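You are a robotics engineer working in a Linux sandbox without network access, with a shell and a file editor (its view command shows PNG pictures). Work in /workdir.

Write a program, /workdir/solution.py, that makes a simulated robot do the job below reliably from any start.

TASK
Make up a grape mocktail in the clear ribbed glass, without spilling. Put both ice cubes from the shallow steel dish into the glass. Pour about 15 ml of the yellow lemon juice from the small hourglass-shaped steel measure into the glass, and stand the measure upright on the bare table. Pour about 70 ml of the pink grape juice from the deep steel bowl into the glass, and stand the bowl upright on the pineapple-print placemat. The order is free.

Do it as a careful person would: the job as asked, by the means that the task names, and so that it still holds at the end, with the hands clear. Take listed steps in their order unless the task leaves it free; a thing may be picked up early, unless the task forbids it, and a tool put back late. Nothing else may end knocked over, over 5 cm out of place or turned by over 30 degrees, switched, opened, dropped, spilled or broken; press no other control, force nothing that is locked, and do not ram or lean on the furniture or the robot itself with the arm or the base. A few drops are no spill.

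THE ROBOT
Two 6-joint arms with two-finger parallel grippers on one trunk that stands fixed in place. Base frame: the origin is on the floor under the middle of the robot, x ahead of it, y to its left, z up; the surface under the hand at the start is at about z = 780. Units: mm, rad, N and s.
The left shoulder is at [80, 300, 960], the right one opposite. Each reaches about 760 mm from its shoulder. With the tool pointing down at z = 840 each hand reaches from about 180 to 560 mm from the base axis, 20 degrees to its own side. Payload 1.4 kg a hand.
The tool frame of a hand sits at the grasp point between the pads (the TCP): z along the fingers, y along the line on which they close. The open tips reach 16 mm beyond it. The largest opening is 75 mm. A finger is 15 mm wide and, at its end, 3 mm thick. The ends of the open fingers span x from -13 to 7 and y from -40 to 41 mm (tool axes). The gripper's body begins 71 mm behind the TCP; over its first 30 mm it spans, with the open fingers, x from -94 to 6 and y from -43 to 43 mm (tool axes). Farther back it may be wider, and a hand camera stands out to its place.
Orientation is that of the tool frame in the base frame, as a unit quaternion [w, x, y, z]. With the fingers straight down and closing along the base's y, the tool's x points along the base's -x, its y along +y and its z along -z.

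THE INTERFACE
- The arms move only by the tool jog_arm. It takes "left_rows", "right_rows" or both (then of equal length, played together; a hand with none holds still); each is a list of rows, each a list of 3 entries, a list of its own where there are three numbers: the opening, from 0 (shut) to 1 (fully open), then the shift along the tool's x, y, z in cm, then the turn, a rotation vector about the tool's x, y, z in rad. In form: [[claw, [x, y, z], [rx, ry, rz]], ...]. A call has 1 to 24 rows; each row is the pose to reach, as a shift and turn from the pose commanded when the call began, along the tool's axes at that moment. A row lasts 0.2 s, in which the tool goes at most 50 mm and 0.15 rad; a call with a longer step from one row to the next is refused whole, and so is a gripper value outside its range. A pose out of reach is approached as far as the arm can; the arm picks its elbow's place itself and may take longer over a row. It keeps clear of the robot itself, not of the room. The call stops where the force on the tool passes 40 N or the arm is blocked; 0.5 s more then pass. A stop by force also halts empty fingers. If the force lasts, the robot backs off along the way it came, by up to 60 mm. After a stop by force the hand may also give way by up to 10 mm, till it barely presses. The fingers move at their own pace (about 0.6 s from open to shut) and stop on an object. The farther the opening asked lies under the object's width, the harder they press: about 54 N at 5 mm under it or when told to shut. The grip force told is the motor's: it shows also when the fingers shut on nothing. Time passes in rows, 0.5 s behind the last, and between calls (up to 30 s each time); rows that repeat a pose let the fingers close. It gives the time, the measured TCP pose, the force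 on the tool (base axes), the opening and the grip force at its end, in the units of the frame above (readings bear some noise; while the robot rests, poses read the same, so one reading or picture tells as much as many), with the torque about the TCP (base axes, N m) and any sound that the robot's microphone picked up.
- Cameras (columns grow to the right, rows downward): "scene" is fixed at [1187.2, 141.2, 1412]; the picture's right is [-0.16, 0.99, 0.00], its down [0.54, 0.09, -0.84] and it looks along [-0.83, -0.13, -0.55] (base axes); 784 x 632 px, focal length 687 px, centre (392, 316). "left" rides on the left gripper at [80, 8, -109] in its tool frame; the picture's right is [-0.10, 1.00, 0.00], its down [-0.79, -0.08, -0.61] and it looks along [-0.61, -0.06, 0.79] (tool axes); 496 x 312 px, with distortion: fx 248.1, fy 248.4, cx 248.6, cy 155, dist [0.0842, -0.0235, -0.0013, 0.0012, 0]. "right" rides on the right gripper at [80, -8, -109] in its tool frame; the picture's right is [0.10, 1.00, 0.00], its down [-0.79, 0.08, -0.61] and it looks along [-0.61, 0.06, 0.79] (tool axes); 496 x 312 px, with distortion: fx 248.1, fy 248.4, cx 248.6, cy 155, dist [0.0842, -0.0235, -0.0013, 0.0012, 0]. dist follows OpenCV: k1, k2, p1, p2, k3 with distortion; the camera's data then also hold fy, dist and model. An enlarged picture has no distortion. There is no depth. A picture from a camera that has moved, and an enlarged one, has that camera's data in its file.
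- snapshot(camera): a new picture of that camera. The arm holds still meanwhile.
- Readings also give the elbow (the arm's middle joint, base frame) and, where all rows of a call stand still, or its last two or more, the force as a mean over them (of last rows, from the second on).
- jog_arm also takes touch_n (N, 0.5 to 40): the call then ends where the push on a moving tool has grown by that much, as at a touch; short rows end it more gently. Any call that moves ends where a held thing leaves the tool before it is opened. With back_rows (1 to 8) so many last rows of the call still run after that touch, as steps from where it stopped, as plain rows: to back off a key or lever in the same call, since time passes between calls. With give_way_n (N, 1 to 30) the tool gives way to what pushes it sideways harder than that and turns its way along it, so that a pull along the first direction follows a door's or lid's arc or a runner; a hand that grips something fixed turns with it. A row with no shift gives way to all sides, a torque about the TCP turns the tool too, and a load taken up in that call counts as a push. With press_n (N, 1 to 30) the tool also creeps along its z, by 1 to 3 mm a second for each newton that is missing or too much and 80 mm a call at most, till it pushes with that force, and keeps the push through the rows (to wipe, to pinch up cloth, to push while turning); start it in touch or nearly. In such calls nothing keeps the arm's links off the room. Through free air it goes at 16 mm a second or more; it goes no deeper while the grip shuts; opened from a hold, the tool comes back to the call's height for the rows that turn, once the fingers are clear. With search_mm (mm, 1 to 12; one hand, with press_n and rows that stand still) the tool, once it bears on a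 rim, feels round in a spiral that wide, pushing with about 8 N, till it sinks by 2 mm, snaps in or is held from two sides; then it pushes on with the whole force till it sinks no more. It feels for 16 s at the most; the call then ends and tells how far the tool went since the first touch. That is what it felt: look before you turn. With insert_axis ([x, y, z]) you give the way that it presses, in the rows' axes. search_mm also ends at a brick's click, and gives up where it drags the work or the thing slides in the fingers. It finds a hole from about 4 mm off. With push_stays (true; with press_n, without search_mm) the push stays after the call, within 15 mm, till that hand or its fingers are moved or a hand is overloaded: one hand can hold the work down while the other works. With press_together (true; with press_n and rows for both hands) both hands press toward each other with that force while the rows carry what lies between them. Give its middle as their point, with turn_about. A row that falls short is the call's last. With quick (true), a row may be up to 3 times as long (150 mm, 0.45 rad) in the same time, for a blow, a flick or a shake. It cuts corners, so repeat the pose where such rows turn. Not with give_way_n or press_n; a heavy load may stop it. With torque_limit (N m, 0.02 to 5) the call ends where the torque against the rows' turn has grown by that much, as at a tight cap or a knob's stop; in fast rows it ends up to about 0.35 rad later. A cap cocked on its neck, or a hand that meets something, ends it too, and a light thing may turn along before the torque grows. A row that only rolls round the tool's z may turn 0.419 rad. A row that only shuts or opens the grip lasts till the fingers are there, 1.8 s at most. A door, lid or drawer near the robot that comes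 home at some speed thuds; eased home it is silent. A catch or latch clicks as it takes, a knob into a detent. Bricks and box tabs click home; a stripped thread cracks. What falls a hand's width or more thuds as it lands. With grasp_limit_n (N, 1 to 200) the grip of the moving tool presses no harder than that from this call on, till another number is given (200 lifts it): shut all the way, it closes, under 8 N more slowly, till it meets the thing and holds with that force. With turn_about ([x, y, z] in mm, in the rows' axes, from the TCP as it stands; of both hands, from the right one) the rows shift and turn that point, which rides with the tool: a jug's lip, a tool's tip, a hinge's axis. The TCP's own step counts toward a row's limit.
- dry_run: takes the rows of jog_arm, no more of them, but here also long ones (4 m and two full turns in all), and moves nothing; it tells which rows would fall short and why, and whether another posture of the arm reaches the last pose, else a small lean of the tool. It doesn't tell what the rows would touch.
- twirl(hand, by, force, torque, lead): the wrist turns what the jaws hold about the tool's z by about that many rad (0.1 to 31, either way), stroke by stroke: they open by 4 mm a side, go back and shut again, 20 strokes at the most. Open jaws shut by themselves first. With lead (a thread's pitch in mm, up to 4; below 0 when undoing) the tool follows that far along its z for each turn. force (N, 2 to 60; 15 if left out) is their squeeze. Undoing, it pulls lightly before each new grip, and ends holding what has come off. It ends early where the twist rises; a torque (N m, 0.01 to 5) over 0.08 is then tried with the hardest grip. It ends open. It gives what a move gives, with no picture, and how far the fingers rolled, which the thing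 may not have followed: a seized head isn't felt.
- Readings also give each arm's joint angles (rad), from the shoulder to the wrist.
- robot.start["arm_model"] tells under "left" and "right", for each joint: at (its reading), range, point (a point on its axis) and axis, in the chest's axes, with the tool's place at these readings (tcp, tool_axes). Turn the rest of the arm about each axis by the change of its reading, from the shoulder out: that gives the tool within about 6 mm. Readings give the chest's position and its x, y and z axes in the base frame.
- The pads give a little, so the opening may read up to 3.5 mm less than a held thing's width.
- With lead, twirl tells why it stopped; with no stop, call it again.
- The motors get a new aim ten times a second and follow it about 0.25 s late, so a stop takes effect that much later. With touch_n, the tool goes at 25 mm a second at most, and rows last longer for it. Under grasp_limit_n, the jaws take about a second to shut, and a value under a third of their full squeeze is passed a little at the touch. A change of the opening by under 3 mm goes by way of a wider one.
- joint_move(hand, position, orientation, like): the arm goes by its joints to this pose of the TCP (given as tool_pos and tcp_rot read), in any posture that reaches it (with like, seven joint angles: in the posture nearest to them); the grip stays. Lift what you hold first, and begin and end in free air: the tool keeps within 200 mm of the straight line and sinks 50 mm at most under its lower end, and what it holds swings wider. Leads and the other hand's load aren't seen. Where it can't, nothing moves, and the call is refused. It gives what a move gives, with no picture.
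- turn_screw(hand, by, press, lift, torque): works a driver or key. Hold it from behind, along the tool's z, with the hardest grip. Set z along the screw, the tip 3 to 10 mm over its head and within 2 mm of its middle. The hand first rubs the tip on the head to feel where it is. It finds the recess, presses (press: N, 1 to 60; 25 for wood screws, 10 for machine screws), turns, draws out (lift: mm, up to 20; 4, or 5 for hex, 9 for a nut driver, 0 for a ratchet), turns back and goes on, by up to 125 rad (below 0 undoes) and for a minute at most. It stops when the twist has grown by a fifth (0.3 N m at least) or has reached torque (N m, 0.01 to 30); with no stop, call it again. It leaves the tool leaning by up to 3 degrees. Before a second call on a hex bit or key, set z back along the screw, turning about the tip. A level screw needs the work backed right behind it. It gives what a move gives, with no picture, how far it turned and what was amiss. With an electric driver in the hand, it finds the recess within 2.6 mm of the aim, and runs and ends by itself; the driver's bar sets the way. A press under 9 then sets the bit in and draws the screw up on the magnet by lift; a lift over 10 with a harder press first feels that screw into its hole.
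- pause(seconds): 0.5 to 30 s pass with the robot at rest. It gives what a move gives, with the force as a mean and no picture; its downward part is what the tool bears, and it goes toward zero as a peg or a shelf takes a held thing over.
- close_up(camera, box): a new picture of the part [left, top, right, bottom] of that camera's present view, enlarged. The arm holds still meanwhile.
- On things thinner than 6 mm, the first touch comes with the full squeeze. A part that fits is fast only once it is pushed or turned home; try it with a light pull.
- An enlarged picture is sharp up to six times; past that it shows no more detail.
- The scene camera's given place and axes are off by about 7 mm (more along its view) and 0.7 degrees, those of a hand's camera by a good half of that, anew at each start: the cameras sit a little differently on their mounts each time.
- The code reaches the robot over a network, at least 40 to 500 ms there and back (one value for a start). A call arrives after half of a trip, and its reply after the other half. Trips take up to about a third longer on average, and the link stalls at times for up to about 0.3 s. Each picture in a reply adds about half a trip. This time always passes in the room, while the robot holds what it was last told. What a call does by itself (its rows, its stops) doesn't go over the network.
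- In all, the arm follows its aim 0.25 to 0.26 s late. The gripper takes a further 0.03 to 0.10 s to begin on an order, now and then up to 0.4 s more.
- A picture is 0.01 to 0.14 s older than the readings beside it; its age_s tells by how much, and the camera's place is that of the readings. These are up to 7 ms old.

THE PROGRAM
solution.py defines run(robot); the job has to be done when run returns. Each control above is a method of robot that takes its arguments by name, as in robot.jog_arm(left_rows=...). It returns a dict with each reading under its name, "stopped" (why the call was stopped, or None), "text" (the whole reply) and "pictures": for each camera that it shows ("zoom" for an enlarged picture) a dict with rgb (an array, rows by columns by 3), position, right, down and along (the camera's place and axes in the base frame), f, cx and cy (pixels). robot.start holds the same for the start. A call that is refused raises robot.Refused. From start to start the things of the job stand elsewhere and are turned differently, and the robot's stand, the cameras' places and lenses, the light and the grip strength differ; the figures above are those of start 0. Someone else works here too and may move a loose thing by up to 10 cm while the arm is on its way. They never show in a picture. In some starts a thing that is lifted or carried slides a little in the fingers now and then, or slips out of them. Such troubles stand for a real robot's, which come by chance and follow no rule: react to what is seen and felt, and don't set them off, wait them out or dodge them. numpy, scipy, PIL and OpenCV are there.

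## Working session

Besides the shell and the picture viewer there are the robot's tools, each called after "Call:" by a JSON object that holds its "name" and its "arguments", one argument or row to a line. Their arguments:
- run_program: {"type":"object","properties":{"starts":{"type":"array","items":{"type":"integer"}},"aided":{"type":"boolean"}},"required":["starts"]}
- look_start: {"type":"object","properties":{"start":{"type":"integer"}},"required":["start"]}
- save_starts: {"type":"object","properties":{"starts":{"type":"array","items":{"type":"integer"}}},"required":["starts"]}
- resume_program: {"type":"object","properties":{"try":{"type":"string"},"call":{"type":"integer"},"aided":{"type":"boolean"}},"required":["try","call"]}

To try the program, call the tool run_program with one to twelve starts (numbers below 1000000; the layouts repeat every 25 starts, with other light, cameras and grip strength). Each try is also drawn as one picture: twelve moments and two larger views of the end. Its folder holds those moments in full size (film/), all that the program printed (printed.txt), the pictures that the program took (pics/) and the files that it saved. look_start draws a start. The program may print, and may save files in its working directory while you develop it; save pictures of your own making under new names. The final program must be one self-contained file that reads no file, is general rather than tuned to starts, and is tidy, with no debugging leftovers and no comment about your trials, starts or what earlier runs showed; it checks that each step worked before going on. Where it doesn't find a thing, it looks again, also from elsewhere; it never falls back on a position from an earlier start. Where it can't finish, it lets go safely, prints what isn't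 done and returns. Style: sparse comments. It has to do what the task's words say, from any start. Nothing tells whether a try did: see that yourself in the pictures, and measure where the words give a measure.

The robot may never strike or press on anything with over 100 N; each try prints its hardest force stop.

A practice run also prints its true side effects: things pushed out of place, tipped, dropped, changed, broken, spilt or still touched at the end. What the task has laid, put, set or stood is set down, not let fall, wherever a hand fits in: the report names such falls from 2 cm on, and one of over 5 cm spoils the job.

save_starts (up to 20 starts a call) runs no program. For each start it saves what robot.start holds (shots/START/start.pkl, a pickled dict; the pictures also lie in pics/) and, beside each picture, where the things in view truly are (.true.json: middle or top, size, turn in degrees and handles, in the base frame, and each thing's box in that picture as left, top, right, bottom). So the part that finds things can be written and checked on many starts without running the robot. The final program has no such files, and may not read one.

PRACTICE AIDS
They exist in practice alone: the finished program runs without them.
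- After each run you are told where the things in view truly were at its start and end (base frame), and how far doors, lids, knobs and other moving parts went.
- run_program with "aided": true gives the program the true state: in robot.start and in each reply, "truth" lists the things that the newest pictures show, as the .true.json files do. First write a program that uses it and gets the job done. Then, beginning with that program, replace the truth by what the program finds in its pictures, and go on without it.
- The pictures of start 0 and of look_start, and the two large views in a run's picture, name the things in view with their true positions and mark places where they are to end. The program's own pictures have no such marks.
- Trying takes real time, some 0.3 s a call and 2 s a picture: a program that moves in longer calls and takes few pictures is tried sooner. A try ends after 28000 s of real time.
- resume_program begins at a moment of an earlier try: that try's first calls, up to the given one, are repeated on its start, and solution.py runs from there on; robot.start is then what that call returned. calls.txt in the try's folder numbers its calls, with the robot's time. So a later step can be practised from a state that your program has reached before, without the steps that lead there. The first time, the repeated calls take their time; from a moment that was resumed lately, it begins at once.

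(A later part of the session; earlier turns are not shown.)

View /workdir/view/a.png

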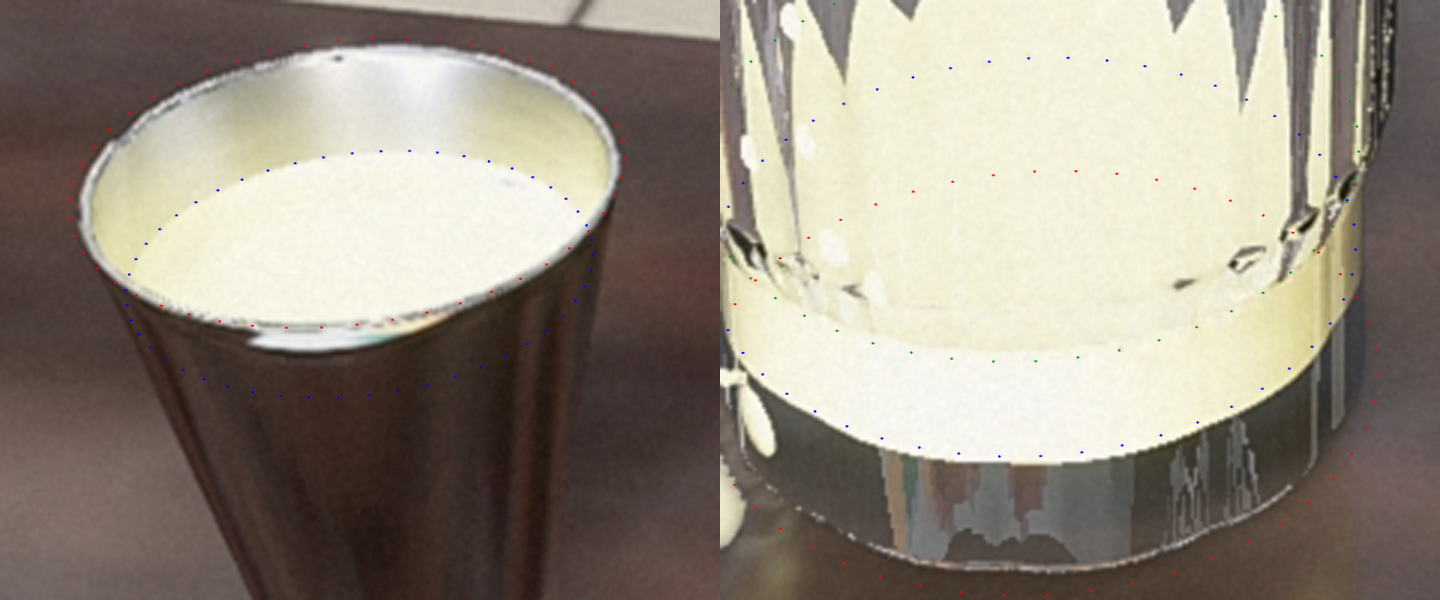

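```bash
cd /workdir && ls -R src dev exp | head -60 && cat src/00_base.py src/05_things.py src/10_kin.py
```

```text
dev:
cam.py
common.py
feas.py
fitarm.py
geo.py
handpose.py
kin0.py
layouts.py
list.py
mat.png
mattex.py
mont.py
plat.py
rig0.py
shape.py
t1.py
t2.py
t3.py
t4.py
t5.py
t6.py

exp:
calib.py
e1.py
lab.py
move0.py
rig0.py
shape.py

src:
00_base.py
05_things.py
10_kin.py
20_view.py
40_plan.py
50_arm.py
"""Grape mocktail: two ice cubes, then lemon juice, then grape juice go into the ribbed glass.

Lengths are in mm, angles in rad, volumes in ml. A pose is a 4x4 matrix in the table's frame,
which is the base frame as corrected by sighting the placemat with all three cameras.
"""
import cv2
import numpy as np
from scipy.ndimage import map_coordinates, maximum_filter
from scipy.optimize import least_squares
from scipy.spatial.transform import Rotation

DEG = np.pi / 180
X, Y, UP = np.eye(3)
TABLE = 780.0
MAT_TOP = TABLE + 1
MAT_HALF = np.array([180.0, 260.0])
CUBE, CUBE_HEIGHT, DISH_FLOOR = 24.0, 21.0, TABLE + 2


class Trouble(Exception):
    """A step cannot go on as planned."""


# Geometry

def norm(v):
    return np.linalg.norm(v, axis=-1)


def unit(v):
    return v / norm(v)[..., None]


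def heading(angle):
    return np.stack([np.cos(angle), np.sin(angle), np.zeros_like(angle)], -1)


def bearing(v):
    return np.arctan2(v[..., 1], v[..., 0])


def wrap(angle, period=2 * np.pi):
    return (angle + period / 2) % period - period / 2


def around(n):
    return np.arange(n) * 2 * np.pi / n


def combinations(*axes):
    return [a.ravel() for a in np.meshgrid(*axes, indexing='ij')]


def shift(v):
    v = np.asarray(v, float)
    T = np.tile(np.eye(4), v.shape[:-1] + (1, 1))
    T[..., :3, 3] = v
    return T


def turn(axis, angle=1.0):
    v = np.asarray(axis, float) * np.asarray(angle, float)[..., None]
    T = np.tile(np.eye(4), v.shape[:-1] + (1, 1))
    T[..., :3, :3] = Rotation.from_rotvec(v.reshape(-1, 3)).as_matrix().reshape(v.shape + (3,))
    return T


def turn_of(T):
    return Rotation.from_matrix(T[..., :3, :3].reshape(-1, 3, 3)).as_rotvec().reshape(T.shape[:-2] + (3,))


def origin(T):
    return T[..., :3, 3]


def inverse(T):
    return np.linalg.inv(T)


def place(T, points):
    return np.asarray(points, float) @ np.swapaxes(T[..., :3, :3], -1, -2) + (
        T[..., None, :3, 3] if np.ndim(points) > 1 else origin(T))


def lean(T):
    return np.arccos(np.clip(T[..., 2, 2], -1, 1))


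def between(a, b, n):
    return a + np.linspace(0, 1, n).reshape((n,) + (1,) * np.ndim(a)) * (b - a)


# The vessels

class Vessel:
    """A round vessel. Its frame sits in the middle of its rim; outline lists (depth under the rim, radius)."""

    def __init__(self, name, outline, stands_on=TABLE):
        self.name = name
        self.depths, self.radii = np.array(outline, float).T
        self.radius, self.height = self.radii[0], self.depths[-1]
        self.flare = np.arctan2(self.radii[0] - self.radii[1], self.depths[1])
        self.top = stands_on + self.height
        self.at = None

    def skin(self):
        depth, angle = combinations(np.linspace(0, self.height, 6), around(20))
        return heading(angle) * np.interp(depth, self.depths, self.radii)[:, None] - depth[:, None] * UP

    def distance(self, points):
        d = points - self.at
        aside = norm(d[..., :2]) - np.interp(-d[..., 2], self.depths, self.radii)
        return np.where((aside > 0) & (d[..., 2] > 0), np.hypot(aside, d[..., 2]), np.maximum(aside, d[..., 2]))


def make_vessels():
    return (Vessel('glass', [(0, 34), (115, 29)]),
            Vessel('ice dish', [(0, 78), (36, 68)]),
            Vessel('measure', [(0, 21.5), (53, 8.6), (88, 19)]),
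            Vessel('bowl', [(0, 70), (62, 41)], MAT_TOP))


# The arms. Joints: yaw, shoulder, elbow, wrist pitch, wrist swing, roll.

SIDES = {'left': 1.0, 'right': -1.0}
UPPER, FORE, BEND, LINK, HAND, CRANK = 264.0, 252.3, 0.2403, 74.0, 166.4, 44.0
LOW = np.array([-2.58, -1.535, 0.42, -1.535, -1.50, -2.059])
HIGH = np.array([2.58, 2.059, 3.054, 1.535, 1.50, 2.059])
LINK_MASS = np.array([1.2, 0.85, 0.45, 0.35, 0.6])


def root(side):
    return np.array([60.0, 300.0 * SIDES[side], 960.0])


def chain(side, q):
    """Tool pose, and a point on each joint's axis with that axis, of an ideal arm."""
    out = heading(q[..., 0])
    across = np.cross(UP, out)

    def way(a):
        return np.sin(a)[..., None] * out + np.cos(a)[..., None] * UP

    pitch = q[..., 1] + q[..., 2] + q[..., 3]
    shoulder = root(side) + 20 * out
    elbow = shoulder + UPPER * way(q[..., 1])
    wrist = elbow + FORE * way(q[..., 1] + q[..., 2] - BEND)
    knuckle = wrist + LINK * way(pitch)
    T = (shift(knuckle) @ turn(UP, q[..., 0]) @ turn(Y, pitch) @ turn(X, q[..., 4]) @ turn(UP, q[..., 5])
         @ shift([CRANK, 0, HAND]))
    points = np.stack([shoulder - 20 * out, shoulder, elbow, wrist, knuckle, knuckle], -2)
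    axes = np.stack([UP + 0 * out, across, across, across, way(pitch + np.pi / 2), T[..., :3, 2]], -2)
    return T, points, axes


def solve(side, T):
    """Joints of an ideal arm for tool poses; NaN where out of reach."""
    k = place(T, [-CRANK, 0, -HAND]) - root(side)
    yaw = bearing(k)
    M = turn(UP, -yaw) @ T
    pitch = np.arctan2(M[..., 0, 2], M[..., 2, 2]) % (2 * np.pi)
    r = norm(k[..., :2]) - 20 - LINK * np.sin(pitch)
    z = k[..., 2] - LINK * np.cos(pitch)
    c = (r * r + z * z - UPPER ** 2 - FORE ** 2) / (2 * UPPER * FORE)
    bend = np.arccos(np.where(abs(c) <= 1, c, np.nan))
    lift = np.arctan2(r, z) - np.arctan2(FORE * np.sin(bend), UPPER + FORE * c)
    return np.stack([yaw, lift, bend + BEND, pitch - lift - bend - BEND,
                     -np.arcsin(np.clip(M[..., 1, 2], -1, 1)), np.arctan2(M[..., 1, 0], M[..., 1, 1])], -1)


def leeway(q):
    return np.nan_to_num(np.minimum(q - LOW, HIGH - q).min(-1), nan=-9.0)


def weight_torque(points, axes, where, mass):
    return (np.cross(where[..., None, :] - points, -0.00981 * mass * UP) * axes).sum(-1)


def own_torque(side, q):
    T, P, axes = chain(side, q)
    middles = [(P[..., i, :] + P[..., i + 1, :]) / 2 for i in (1, 2, 3, 4)] + [P[..., 4, :] + 60 * T[..., :3, 2]]
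    return sum(weight_torque(P, axes, c, m) * (np.arange(6) <= i + 1)
               for i, (c, m) in enumerate(zip(middles, LINK_MASS)))


def small_move(v):
    return shift(v[..., :3]) @ turn(v[..., 3:])


class Rig:
    """How the real arms and cameras differ from their readings, and where the placemat lies."""

    ARM = {'foot': [3, 3, 3, .15 * DEG, .15 * DEG, .15 * DEG],
           'zero': np.array([1, 1, 1, 1.5, 2, 2.5]) * DEG,
           'sag': np.array([0, .03, .04, .2, .5, 0]) * DEG,
           'mount': [4, 4, 5, .3 * DEG, .3 * DEG, .3 * DEG]}
    SHARED = {'scene': [6, 6, 10, .5 * DEG, .5 * DEG, .5 * DEG],
              'mat': [50, 50, 0, 0, 0, 5 * DEG],
              'trunk': [1.5 * DEG, 1.5 * DEG, .5 * DEG]}
    SAG = np.array([0, .045, .035, .46, 1.3, 0]) * DEG

    def __init__(self):
        spreads = dict(self.SHARED, **{s + k: v for s in SIDES for k, v in self.ARM.items()})
        ends = np.cumsum([len(v) for v in spreads.values()])
        self.part = {k: slice(e - len(v), e) for (k, v), e in zip(spreads.items(), ends)}
        self.spread = np.concatenate(list(spreads.values()))
        self.x = np.zeros(len(self.spread))
        self.mat_guess = np.eye(4)

    def __getitem__(self, name):
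        return self.x[self.part[name]] * self.spread[self.part[name]]

    def mat(self):
        return self.mat_guess @ small_move(self['mat'])

    def stand(self, side):
        foot = root(side) - 110 * UP
        middle = foot * [1, 0, 1]
        return (shift(middle) @ turn(self['trunk']) @ shift(foot - middle) @ small_move(self[side + 'foot'])
                @ shift(-foot))

    def error(self, side, q):
        return self[side + 'zero'] + (self.SAG + self[side + 'sag']) * own_torque(side, np.nan_to_num(q))

    def tool(self, side, q):
        return self.stand(side) @ chain(side, q + self.error(side, q))[0]

    def joints(self, side, T):
        q = solve(side, inverse(self.stand(side)) @ T)
        return q - self.error(side, q)

    def adjust(self, misses, rounds=3):
        """Robust Gauss-Newton on the misses (in standard deviations), held by the prior spreads."""
        for _ in range(rounds):
            r, columns = misses(), []
            for i in range(len(self.x)):
                self.x[i] += 1e-3
                columns.append((misses() - r) * 1e3 if self.spread[i] else 0 * r)
                self.x[i] -= 1e-3
            J = np.array(columns)
            weighted = J / np.maximum(abs(r) / max(.7, np.percentile(abs(r), 93)), 1) ** 2
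            self.x -= np.linalg.solve(weighted @ J.T + np.eye(len(self.x)), weighted @ r + self.x)
```

```bash
cd /workdir && cat src/20_view.py src/40_plan.py src/50_arm.py
```

```text
# Pictures

FINGERS_IN_VIEW = np.array([(-.33, -.20), (-.19, -.13), (-.19, .28), (.18, .28), (.18, -.19), (.33, -.19),
                            (.86, .35), (.86, .70), (-.86, .70), (-.86, .34)])


class View:
    """A picture, placed in the table's frame by the rig."""

    def __init__(self, picture, rig, camera, q=None, play=0.0):
        self.rig, self.camera, self.q = rig, camera, q
        self.rgb = np.asarray(picture['rgb'], np.float32)
        self.size = np.array(self.rgb.shape[1::-1])
        self.focal = np.array([picture['f'], picture.get('fy', picture['f'])])
        self.centre = np.array([picture['cx'], picture['cy']]) - .5
        self.dist = np.asarray(picture.get('dist', np.zeros(5)), float)
        self.read = shift(picture['position'])
        u, _, v = np.linalg.svd(np.column_stack([picture[k] for k in ('right', 'down', 'along')]))
        self.read[:3, :3] = u @ v
        if q is not None:
            self.read = inverse(chain(camera, q)[0]) @ self.read
            self.q = q - play

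    def pose(self):
        if self.q is None:
            return self.read @ small_move(self.rig['scene'])
        return self.rig.tool(self.camera, self.q) @ self.read @ small_move(self.rig[self.camera + 'mount'])

    def project(self, points, pose=None):
        p = place(inverse(self.pose() if pose is None else pose), points)
        x, y = np.moveaxis(p[..., :2] / np.maximum(p[..., 2:], 1e-3), -1, 0).clip(-9, 9)
        k1, k2, p1, p2 = self.dist[:4]
        r = np.minimum(x * x + y * y, 2)
        grow = 1 + k1 * r + k2 * r * r
        return self.centre + self.focal * np.stack([x * grow + 2 * p1 * x * y + p2 * (r + 2 * x * x),
                                                    y * grow + 2 * p2 * x * y + p1 * (r + 2 * y * y)], -1)

    def rays(self, pixels):
        flat = ((np.asarray(pixels, float) - self.centre) / self.focal).reshape(-1, 1, 2)
        xy = cv2.undistortPoints(flat, np.eye(3), self.dist).reshape(np.shape(pixels))
        return np.concatenate([xy, np.ones_like(xy[..., :1])], -1)

    def on_level(self, rays, z):
        T = self.pose()
        d = rays @ T[:3, :3].T
        return origin(T) + d * ((z - T[2, 3]) / np.minimum(d[..., 2:], -1e-3))

    def shows(self, pixels, border=2):
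        seen = ((pixels > border) & (pixels < self.size - 1 - border)).all(-1)
        if self.q is not None:
            hidden = np.zeros(self.size[::-1], np.uint8)
            cv2.fillPoly(hidden, [np.int32(self.centre + self.focal * FINGERS_IN_VIEW)], 1)
            at = np.int32(np.clip(pixels, 0, self.size - 1))
            seen &= hidden[at[..., 1], at[..., 0]] == 0
        return seen

    def colours(self, pixels):
        return cv2.remap(self.rgb, np.float32(pixels), None, cv2.INTER_LINEAR, borderMode=cv2.BORDER_REPLICATE)

    def flatten(self, grid):
        pixels = self.project(grid)
        return self.colours(pixels), self.shows(pixels)


def level_grid(middle, half, step):
    nx, ny = (np.ones(2) * half / step).astype(int)
    x, y = np.meshgrid(np.arange(-nx, nx + 1) * step, np.arange(-ny, ny + 1) * step)
    return np.dstack([x, y, 0 * x]) + middle


def blur(image, sigma):
    return cv2.GaussianBlur(np.float32(image), (0, 0), sigma)


def find_mat(view):
    """Pose of the bright rectangle with teal leaves; its x points away from the robot."""
    step, middle = 5.0, np.array([600.0, 0.0, MAT_TOP])
    image, seen = view.flatten(level_grid(middle, 1000, step))
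    r, g, b = np.moveaxis(image, -1, 0)
    teal = seen & (g > 1.25 * r + 12) & (g > .9 * b) & (b > r + 10)
    if teal.sum() < 40:
        return None
    white = np.percentile(g[seen & (blur(teal, 4) > .05)], 75)
    bright = np.float32(np.where(teal, 1, np.clip((g / white - .55) * 5, -1, 1)) * seen)
    inner = tuple(int(v) + 1 for v in 2 * MAT_HALF / step)
    centre, best = (len(g) - 1) / 2, (0, None)
    for yaw in np.arange(-90, 90, 1.5):
        M = cv2.getRotationMatrix2D((centre, centre), yaw, 1)
        light, leaves = (cv2.warpAffine(np.float32(a), M, g.shape) for a in (bright, teal))

        def total(a, grow):
            return cv2.boxFilter(a, -1, (inner[0] + grow, inner[1] + grow), normalize=False)

        score = 7 * total(light, 0) - 3 * total(light, 10) - 3 * total(light, -10) + 10 * total(leaves, 0)
        row, col = np.unravel_index(score.argmax(), score.shape)
        if score[row, col] > best[0]:
            best = score[row, col], shift(middle) @ turn(UP, yaw * DEG) @ shift(
                [(col - centre) * step, (row - centre) * step, 0])
    T = best[1]
    return T if T is None or T[:2, 0] @ T[:2, 3] > 0 else T @ turn(UP, np.pi)


def sight_mat_edges(view, reach):
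    """Misses of the placemat's edges as seen, as a function of the rig."""
    rig, rays, normals = view.rig, [], []
    for normal in (X, Y, -X, -Y):
        along = np.cross(UP, normal)
        line = normal * (abs(normal[:2]) @ MAT_HALF) + between(-along, along, 30) * (abs(along[:2]) @ MAT_HALF - 12)
        pixels = view.project(place(rig.mat(), line[:, None] + between(-normal, normal, 61) * reach))
        green = view.colours(pixels)[..., 1]
        inside, outside = green[:, :8].mean(1), green[:, -8:].mean(1)
        level = (green - outside[:, None]) / np.maximum(inside - outside, 1)[:, None]
        for i in np.flatnonzero(view.shows(pixels).all(1) & (inside > outside + 60)):
            k = max(np.argmax(level[i] < .62), 1)
            rays.append(view.rays(pixels[i, k - 1:k + 1].mean(0)))
            normals.append(normal[:2])
    rays, normals = np.reshape(rays, (-1, 3)), np.reshape(normals, (-1, 2))

    def misses():
        on_mat = place(inverse(rig.mat()), view.on_level(rays, MAT_TOP))[:, :2]
        return ((on_mat * normals).sum(1) - abs(normals) @ MAT_HALF) / (reach / 6)
    return misses


def print_pattern(image):
    smooth = blur(image, 1)
    tone = np.log(smooth + 25)
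    pattern = np.dstack([tone[..., 0] - tone[..., 2], tone[..., 1] - tone[..., 0], smooth[..., 1] / 300])
    return pattern - blur(pattern, 7)


def peak(score):
    """Sub-pixel place (x, y) of a well-rounded maximum inside the array, else None."""
    i, j = np.unravel_index(score.argmax(), score.shape)
    s = score[i - 1:i + 2, j - 1:j + 2]
    if s.shape != (3, 3):
        return None
    mixed = (s[2, 2] + s[0, 0] - s[2, 0] - s[0, 2]) / 4
    curve = -np.array([[s[1, 2] + s[1, 0] - 2 * s[1, 1], mixed], [mixed, s[2, 1] + s[0, 1] - 2 * s[1, 1]]])
    weak, strong = np.linalg.eigvalsh(curve)
    if weak <= .12 * strong:
        return None
    return np.array([j, i]) + np.linalg.solve(curve, [(s[1, 2] - s[1, 0]) / 2, (s[2, 1] - s[0, 1]) / 2])


def match_print(view, scene, pose, scale, half, reach, least):
    """Pairs of pixels, in a hand's view and in the scene view, that show the same spot of the placemat."""
    pixels = np.dstack(np.meshgrid(*[(np.arange(n // scale) + .5) * scale - .5 for n in view.size]))
    rays = view.rays(pixels) @ pose[:3, :3].T
    spots = origin(pose) + rays * (MAT_TOP - pose[2, 3]) / np.minimum(rays[..., 2:], -1e-3)
    in_scene = scene.project(spots)
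    usable = (view.shows(pixels) & scene.shows(in_scene) & (rays[..., 2] < -.35)
              & (abs(place(inverse(view.rig.mat()), spots)[..., :2]) < MAT_HALF + 45).all(-1))
    usable = cv2.erode(np.uint8(usable), np.ones((2 * half + 1,) * 2, np.uint8), borderValue=0)
    expected = print_pattern(scene.colours(in_scene))
    actual = cv2.copyMakeBorder(print_pattern(view.colours(pixels)), *[reach] * 4, cv2.BORDER_REPLICATE)
    here, there, gap = [], [], 12 // scale
    for i, j in np.argwhere(usable[::gap, ::gap]) * gap:
        patch = expected[i - half:i + half + 1, j - half:j + half + 1]
        if patch.std() < .02:
            continue
        score = cv2.matchTemplate(actual[i - half:i + half + 2 * reach + 1, j - half:j + half + 2 * reach + 1],
                                  patch, cv2.TM_CCOEFF_NORMED)
        at = peak(score) if score.max() > least else None
        if at is not None:
            here.append(pixels[i, j] + (at - reach) * scale)
            there.append(in_scene[i, j])
    return np.reshape(here, (-1, 2)), np.reshape(there, (-1, 2))


def sight_print(view, scene):
    """Misses between a hand's view and the scene view of the placemat's print; None if they don't match."""
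    start = pose = view.pose()
    spread = np.array([12, 12, 12, 4 * DEG, 4 * DEG, 4 * DEG])
    x = np.zeros(6)
    for scale, half, reach, least in ((2, 11, 24, .55), (2, 9, 5, .65), (1, 12, 4, .75)):
        here, there = match_print(view, scene, pose, scale, half, reach, least)
        if len(here) < 10:
            return None
        rays = scene.rays(there)
        spots = scene.on_level(rays, MAT_TOP)

        def off(x):
            return np.r_[(view.project(spots, start @ small_move(x * spread)) - here).ravel(), x * scale / 2]

        for width in (reach * scale / 3, reach * scale / 10):
            x = least_squares(off, x, loss='cauchy', f_scale=width, max_nfev=25).x
        pose = start @ small_move(x * spread)
    good = norm(view.project(spots, pose) - here) < .8
    if good.sum() < 20 or good.mean() < .6:
        return None
    here, rays, weight = here[good], rays[good], min(np.sqrt(120 / good.sum()), 2)
    return lambda: (view.project(scene.on_level(rays, MAT_TOP)) - here).ravel() * weight


# Clearance

FINGER_Z = np.array([13, 5, -5, -17, -29, -41, -50, -58])
FINGER_BACK = np.array([-3, -9, -18, -29, -41, -55, -72, -94])
FINGER_THICK = np.array([3, 4.5, 6.5, 10, 14.5, 19.5, 24, 28])
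FINGER_FRONT = 7.0
PLATFORM = np.array([[-80, -447, 700], [162, 447, 853]])


def hand_points(opening):
    points = [(x, side * (opening / 2 + y), z)
              for z, back, thick in zip(FINGER_Z, FINGER_BACK, FINGER_THICK) for side in (-1, 1)
              for x, y in ((FINGER_FRONT, 0), (FINGER_FRONT, thick), (back, 0), (back, thick), (back / 2, thick))]
    for z, half in ((-71, max(43, opening / 2 + 28)), (-95, 43)):
        points += [(x, y, z) for x in np.linspace(-94, 8, 5) for y in np.linspace(-half, half, 5)
                   if z > -80 or abs(y) == half]
    return np.array(points, float)


def arm_balls(rig, side, q):
    """Balls that cover an arm: the first 9 its inner part, the last 7 its hand (the last 2 the gripper)."""
    T, P, axes = chain(side, q + rig.error(side, q))
    base, shoulder, elbow, wrist, knuckle = (P[..., i, :] for i in range(5))
    balls = [(base - 80 * UP, 45), (shoulder - 10 * UP, 52)]
    balls += [(shoulder + t * (elbow - shoulder), 40) for t in (.2, .4, .6, .8)] + [(elbow, 62)]
    balls += [(elbow + t * (wrist - elbow), 42) for t in (.25, .45, .65, .85)] + [(wrist, 46)]
    balls += [(knuckle - d * axes[..., 4, :], 39) for d in (0, 35, 65)]
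    balls += [(place(T, p), r) for p, r in (([-44, 0, -122], 36), ([-82, 0, -102], 20), ([20, 0, -129], 12),
                                            ([50, 0, -129], 12), ([86, 0, -127], 21), ([-44, 0, -72], 62),
                                            ([-8, 0, -14], 32))]
    return place(rig.stand(side), np.stack([p for p, _ in balls], -2)), np.array([r for _, r in balls], float)


def ball_gap(a, ra, b, rb):
    return (norm(a[..., :, None, :] - b[..., None, :, :]) - ra[:, None] - rb).min((-1, -2))


class Room:
    """What an arm has to stay clear of: its opening and load are given, the other arm stands still."""

    def __init__(self, rig, side, vessels, other_q=None, opening=75.0, load=(), floor=TABLE):
        self.rig, self.side, self.floor = rig, side, floor
        self.vessels = [v for v in vessels if v.at is not None]
        self.points = np.vstack([hand_points(opening), np.reshape(load, (-1, 3))])
        self.load = np.reshape(load, (-1, 3))[::3]
        other = 'left' if side == 'right' else 'right'
        self.other = None if other_q is None else arm_balls(rig, other, other_q)

    def distance(self, p):
        beyond = np.maximum(PLATFORM[0] - p, p - PLATFORM[1])
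        on_mat = place(inverse(self.rig.mat()), p)
        gaps = [p[..., 2] - self.floor, norm(beyond.clip(0)), norm(p[..., :2] - [-55, 0]) - 45,
                # Beside and behind the placemat stand other people's things.
                np.maximum(MAT_HALF[0] + 45 - on_mat[..., 0], on_mat[..., 2] - 480),
                np.maximum(np.maximum(MAT_HALF[1] + 30 - abs(on_mat[..., 1]), -MAT_HALF[0] - on_mat[..., 0]),
                           on_mat[..., 2] - 60)]
        return np.min(gaps + [v.distance(p) for v in self.vessels], 0)

    def gap(self, q):
        flat = np.reshape(q, (-1, 6))
        gaps = np.full(len(flat), -999.0)
        valid = np.flatnonzero(leeway(flat) > 0)
        for part in np.array_split(valid, len(valid) // 1000 + 1) if len(valid) else ():
            T = self.rig.tool(self.side, flat[part])
            balls, radii = arm_balls(self.rig, self.side, flat[part])
            found = [self.distance(place(T, self.points)).min(-1),
                     (self.distance(balls[:, 6:-2]) - radii[6:-2]).min(-1),
                     ball_gap(balls[:, :9], radii[:9], balls[:, -7:], radii[-7:])]
            if len(self.load):
                load = place(T, self.load), np.full(len(self.load), 8.0)
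                found.append(ball_gap(balls[:, :12], radii[:12], *load))
                balls, radii = np.concatenate([balls, load[0]], 1), np.r_[radii, load[1]]
            if self.other:
                found.append(ball_gap(balls[:, 6:], radii[6:], *self.other) - 15)
            gaps[part] = np.min(found, 0)
        return gaps.reshape(np.shape(q)[:-1])


# Planning

def densify(knots, step):
    parts = [between(a, b, int(np.max(abs(b - a) / step)) + 2)[1:] for a, b in zip(knots, knots[1:])]
    return np.vstack([knots[0]] + parts)


def route(room, a, b, joints=lambda s: s, step=.03, scatter=.45, wanted=30.0):
    """Joints along a clear way from state a to b; it may be as tight as its ends only near them."""
    rng = np.random.default_rng(0)
    ends = room.gap(joints(np.array([a, b])))
    spare = min(.05, leeway(joints(np.array([a, b]))).min() - .01)
    ways = [[a, b]]
    for size in np.linspace(.15, 1.6, 240):
        along = np.sort(rng.uniform(0, 1, rng.integers(1, 3)))
        aside = rng.normal(size=len(a)) + .5 * rng.normal(size=(len(along), len(a)))
        ways.append([a, *(a + along[:, None] * (b - a) + aside * scatter * size), b])
    best = (-np.inf, None)
    for knots in ways:
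        q = joints(densify(knots, step))
        if leeway(q).min() < spare or abs(np.diff(q, axis=0)).max() > .3:
            continue
        gone = np.r_[0, np.cumsum(abs(np.diff(q, axis=0)).max(1))] * 60
        need = np.minimum(np.minimum(ends[0] + gone, ends[1] + gone[-1] - gone) - 3, wanted)
        gap = room.gap(q)
        if (gap >= need).all():
            return q
        if (gap >= np.minimum(need, 10)).all() and (gap - need).min() > best[0]:
            best = (gap - need).min(), q
    return best[1]


def upright_route(room, grip, start, end):
    """Like route, for a vessel that stays upright between two of its poses."""
    knuckle, base = place(grip, [-CRANK, 0, -HAND]), root(room.side)

    def state(V):
        k = place(V, knuckle) - base
        spin = bearing(V[:3, 0])
        return np.r_[bearing(k), norm(k[:2]), k[2], spin - bearing(k), turn_of(turn(UP, -spin) @ V)]

    def joints(s):
        V = (shift(base + heading(s[:, 0]) * s[:, 1:2] + s[:, 2:3] * UP) @ turn(UP, s[:, 0] + s[:, 3])
             @ turn(s[:, 4:]) @ shift(-knuckle))
        return room.rig.joints(room.side, V @ grip)

    a, b = state(start), state(end)
    short = wrap(b[3] - a[3])
    for spin in (short, short - np.copysign(2 * np.pi, short)):
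        b[3] = a[3] + spin
        q = route(room, a, b, joints, np.array([.025, 10, 10, .04, .03, .03, .03]),
                  np.array([.2, 60, 70, .3, 0, 0, 0]), 22.0)
        if q is not None:
            return q
    return None


def merit(room, q, enough=15.0, least=4.0):
    """How comfortable each row of postures is, from 0 to about 1; negative where it won't do."""
    spare = leeway(q).min(-1)
    score = np.full(spare.shape, -1.0)
    valid = spare > .06
    if valid.any():
        gap = room.gap(q[valid]).min(-1)
        score[valid] = np.where(gap > least, np.minimum(np.minimum(gap / enough, np.sqrt(spare[valid] / .4)), 1)
                                + .1 * np.minimum(spare[valid], .8) + np.minimum(gap, 40) / 400, -1)
    return score


def slanted(slant):
    """Fingers down; a positive slant lowers the camera's side."""
    return turn(Y, np.pi - np.asarray(slant))


def rim_grip(bowl, slant, handed):
    """The tool in the bowl's frame when it pinches the wall, and the way out of that grip."""
    downhill = np.array([np.sin(slant), 0, np.cos(slant)])
    level = downhill @ [FINGER_FRONT, 0, FINGER_Z[0]] - np.interp(slant, [35 * DEG, 62 * DEG], [26, 20])
    front = np.linalg.solve([downhill, X, Y], [level, FINGER_FRONT, 0])
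    back = np.linalg.solve([downhill, X - .95 * UP, Y], [level, -13, 0])
    wall = shift([bowl.radius - 1.5, 0, 0]) @ turn(Y, bowl.flare + DEG)
    return wall @ turn(UP, handed * np.pi / 2) @ slanted(slant) @ shift(-(front + back) / 2), wall[:3, 2]


def waist_grip(measure, slant):
    return shift(-(measure.depths[1] - 1) * UP) @ slanted(slant) @ shift([1, 0, -3]), UP


def pour_poses(vessel, glass, direction, spin, tilt):
    """The vessel tilted toward a direction, its lip over the glass and its wall just clear of the rim."""
    slope = np.minimum(vessel.flare + np.maximum(tilt, 14 * DEG), np.pi / 2)
    inset = np.interp(tilt, [0, 14 * DEG, 40 * DEG], [-12, 18, 25])
    height = np.maximum((np.maximum(inset, 18) * np.cos(slope) + 11) / np.sin(slope), 15)
    lip = (inset - glass.radius)[..., None] * X + height[..., None] * UP
    return (shift(glass.at) @ turn(UP, direction) @ shift(lip) @ turn(Y, tilt) @ shift(-vessel.radius * X)
            @ turn(UP, spin))


# Moving

FRICTION = np.array([.0045, .012, .008, .007, .007, .0055])
PLAY = np.array([.14, .03, .01, 0, .05, .035]) * DEG
STIFFNESS = np.array([80, 80, 80, 10, 10, 10])
FREE, CARRY, CREEP = (190, .6), (110, .4), (55, .25)


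class Halted(Trouble):
    """The robot stopped a move."""


class Arm:
    """Plays joint paths as rows, leading each joint by its friction and by its droop under a load."""

    def __init__(self, robot, rig, side):
        self.robot, self.rig, self.side = robot, rig, side
        self.take(robot.start)
        self.aim, self.goal = self.q.copy(), self.q.copy()
        self.claw = self.opening
        self.drift, self.play, self.trim = np.zeros((3, 6))
        self.load = (0.0, np.zeros(3))

    def take(self, reply):
        j, s = reply[self.side + '_joint angles'], SIDES[self.side]
        self.q = np.array([-s * j[0], j[1], j[3], j[4], -s * (j[5] - np.pi / 2), -s * j[6]])
        self.opening = reply[self.side + '_opening']

    def tool(self):
        return self.rig.tool(self.side, self.q - self.play)

    def droop(self, q):
        T, points, axes = chain(self.side, q)
        return weight_torque(points, axes, place(T, self.load[1]), self.load[0]) / STIFFNESS

    def send(self, aims, **options):
        aims = np.vstack([self.aim, np.clip(aims, LOW - [0, 0, .1, 0, .02, 0], HIGH)])
        T = chain(self.side, aims)[0]
        steps = inverse(T[:-1]) @ T[1:]
        splits = np.maximum(norm(origin(steps)) / 47, norm(turn_of(steps)) / .14).astype(int) + 2
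        aims = np.vstack([between(a, b, n)[1:] for a, b, n in zip(aims, aims[1:], splits)])
        for first in range(0, len(aims), 24):
            part = aims[first:first + 24]
            moves = inverse(chain(self.side, self.aim)[0]) @ chain(self.side, part)[0]
            rows = [[float(np.clip(self.claw / 75, 0, 1)), (origin(m) / 10).tolist(), turn_of(m).tolist()]
                    for m in moves]
            reply = self.robot.jog_arm(**{self.side + '_rows': rows}, **options)
            self.take(reply)
            self.aim, self.play = part[-1], PLAY * self.drift
            if reply['stopped']:
                self.aim, self.goal = self.q.copy(), self.q.copy()
                raise Halted(f'the {self.side} arm was stopped: {reply["stopped"]}')

    def lead(self, goals):
        aims = []
        for goal, droop in zip(goals, self.droop(goals)):
            self.drift = np.clip(self.drift + (goal - self.goal) / .002, -1, 1)
            self.trim = self.trim * np.exp(-abs(goal - self.goal).max() / .5)
            self.goal = goal
            aims.append(goal + FRICTION * self.drift - droop + self.trim)
        return np.array(aims)

    def follow(self, path, pace=FREE, **options):
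        path = np.vstack([self.goal, path])
        if leeway(path[1:]).min() < -.02:
            raise Trouble(f'a pose is out of reach of the {self.side} arm')
        T = chain(self.side, path)[0]
        steps = inverse(T[:-1]) @ T[1:]
        spans = np.max([norm(origin(steps)) / pace[0], norm(turn_of(steps)) / pace[1],
                        abs(np.diff(path, axis=0)).max(1) / max(1.5 * pace[1], .3)], 0)
        clock = np.r_[0, np.cumsum(spans + 1e-6)] / .2
        ramp = 1 if pace is FREE else 3
        calls = int(clock[-1] / (23 - ramp)) + 1
        count = max(int(clock[-1] / calls) + 1 + ramp, 2)
        rate = np.minimum(np.minimum(np.arange(count), np.arange(count)[::-1]), ramp) + 1.0
        for call in range(calls):
            times = (call + np.cumsum(rate) / rate.sum()) * clock[-1] / calls
            self.send(self.lead(np.column_stack([np.interp(times, clock, joint) for joint in path.T])), **options)

    def line(self, T, pace=CREEP, **options):
        start = self.rig.tool(self.side, self.goal)
        moves = between(np.zeros(6), np.r_[origin(inverse(start) @ T), turn_of(inverse(start) @ T)], 16)
        self.follow(self.rig.joints(self.side, start @ small_move(moves[1:])), pace, **options)

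    def settle(self, within=1.5):
        for _ in range(4):
            miss = inverse(self.tool()) @ self.rig.tool(self.side, self.goal)
            if norm(origin(miss)) < within and norm(turn_of(miss)) < within / 120:
                break
            error = self.goal - (self.q - self.play)
            wrong = abs(error) > [.001, .0015, .0015, .003, .003, .003]
            onward = wrong & (error * self.drift > .7 * abs(error))
            self.trim = np.clip(self.trim + np.where(onward, .9, .4) * error * wrong, -.06, .06)
            self.drift = np.where(wrong, np.sign(error), self.drift)
            self.send(self.lead(np.array([self.goal])))

    def grip(self, opening, **options):
        self.claw = opening
        self.send([self.aim] * 2, **options)
```

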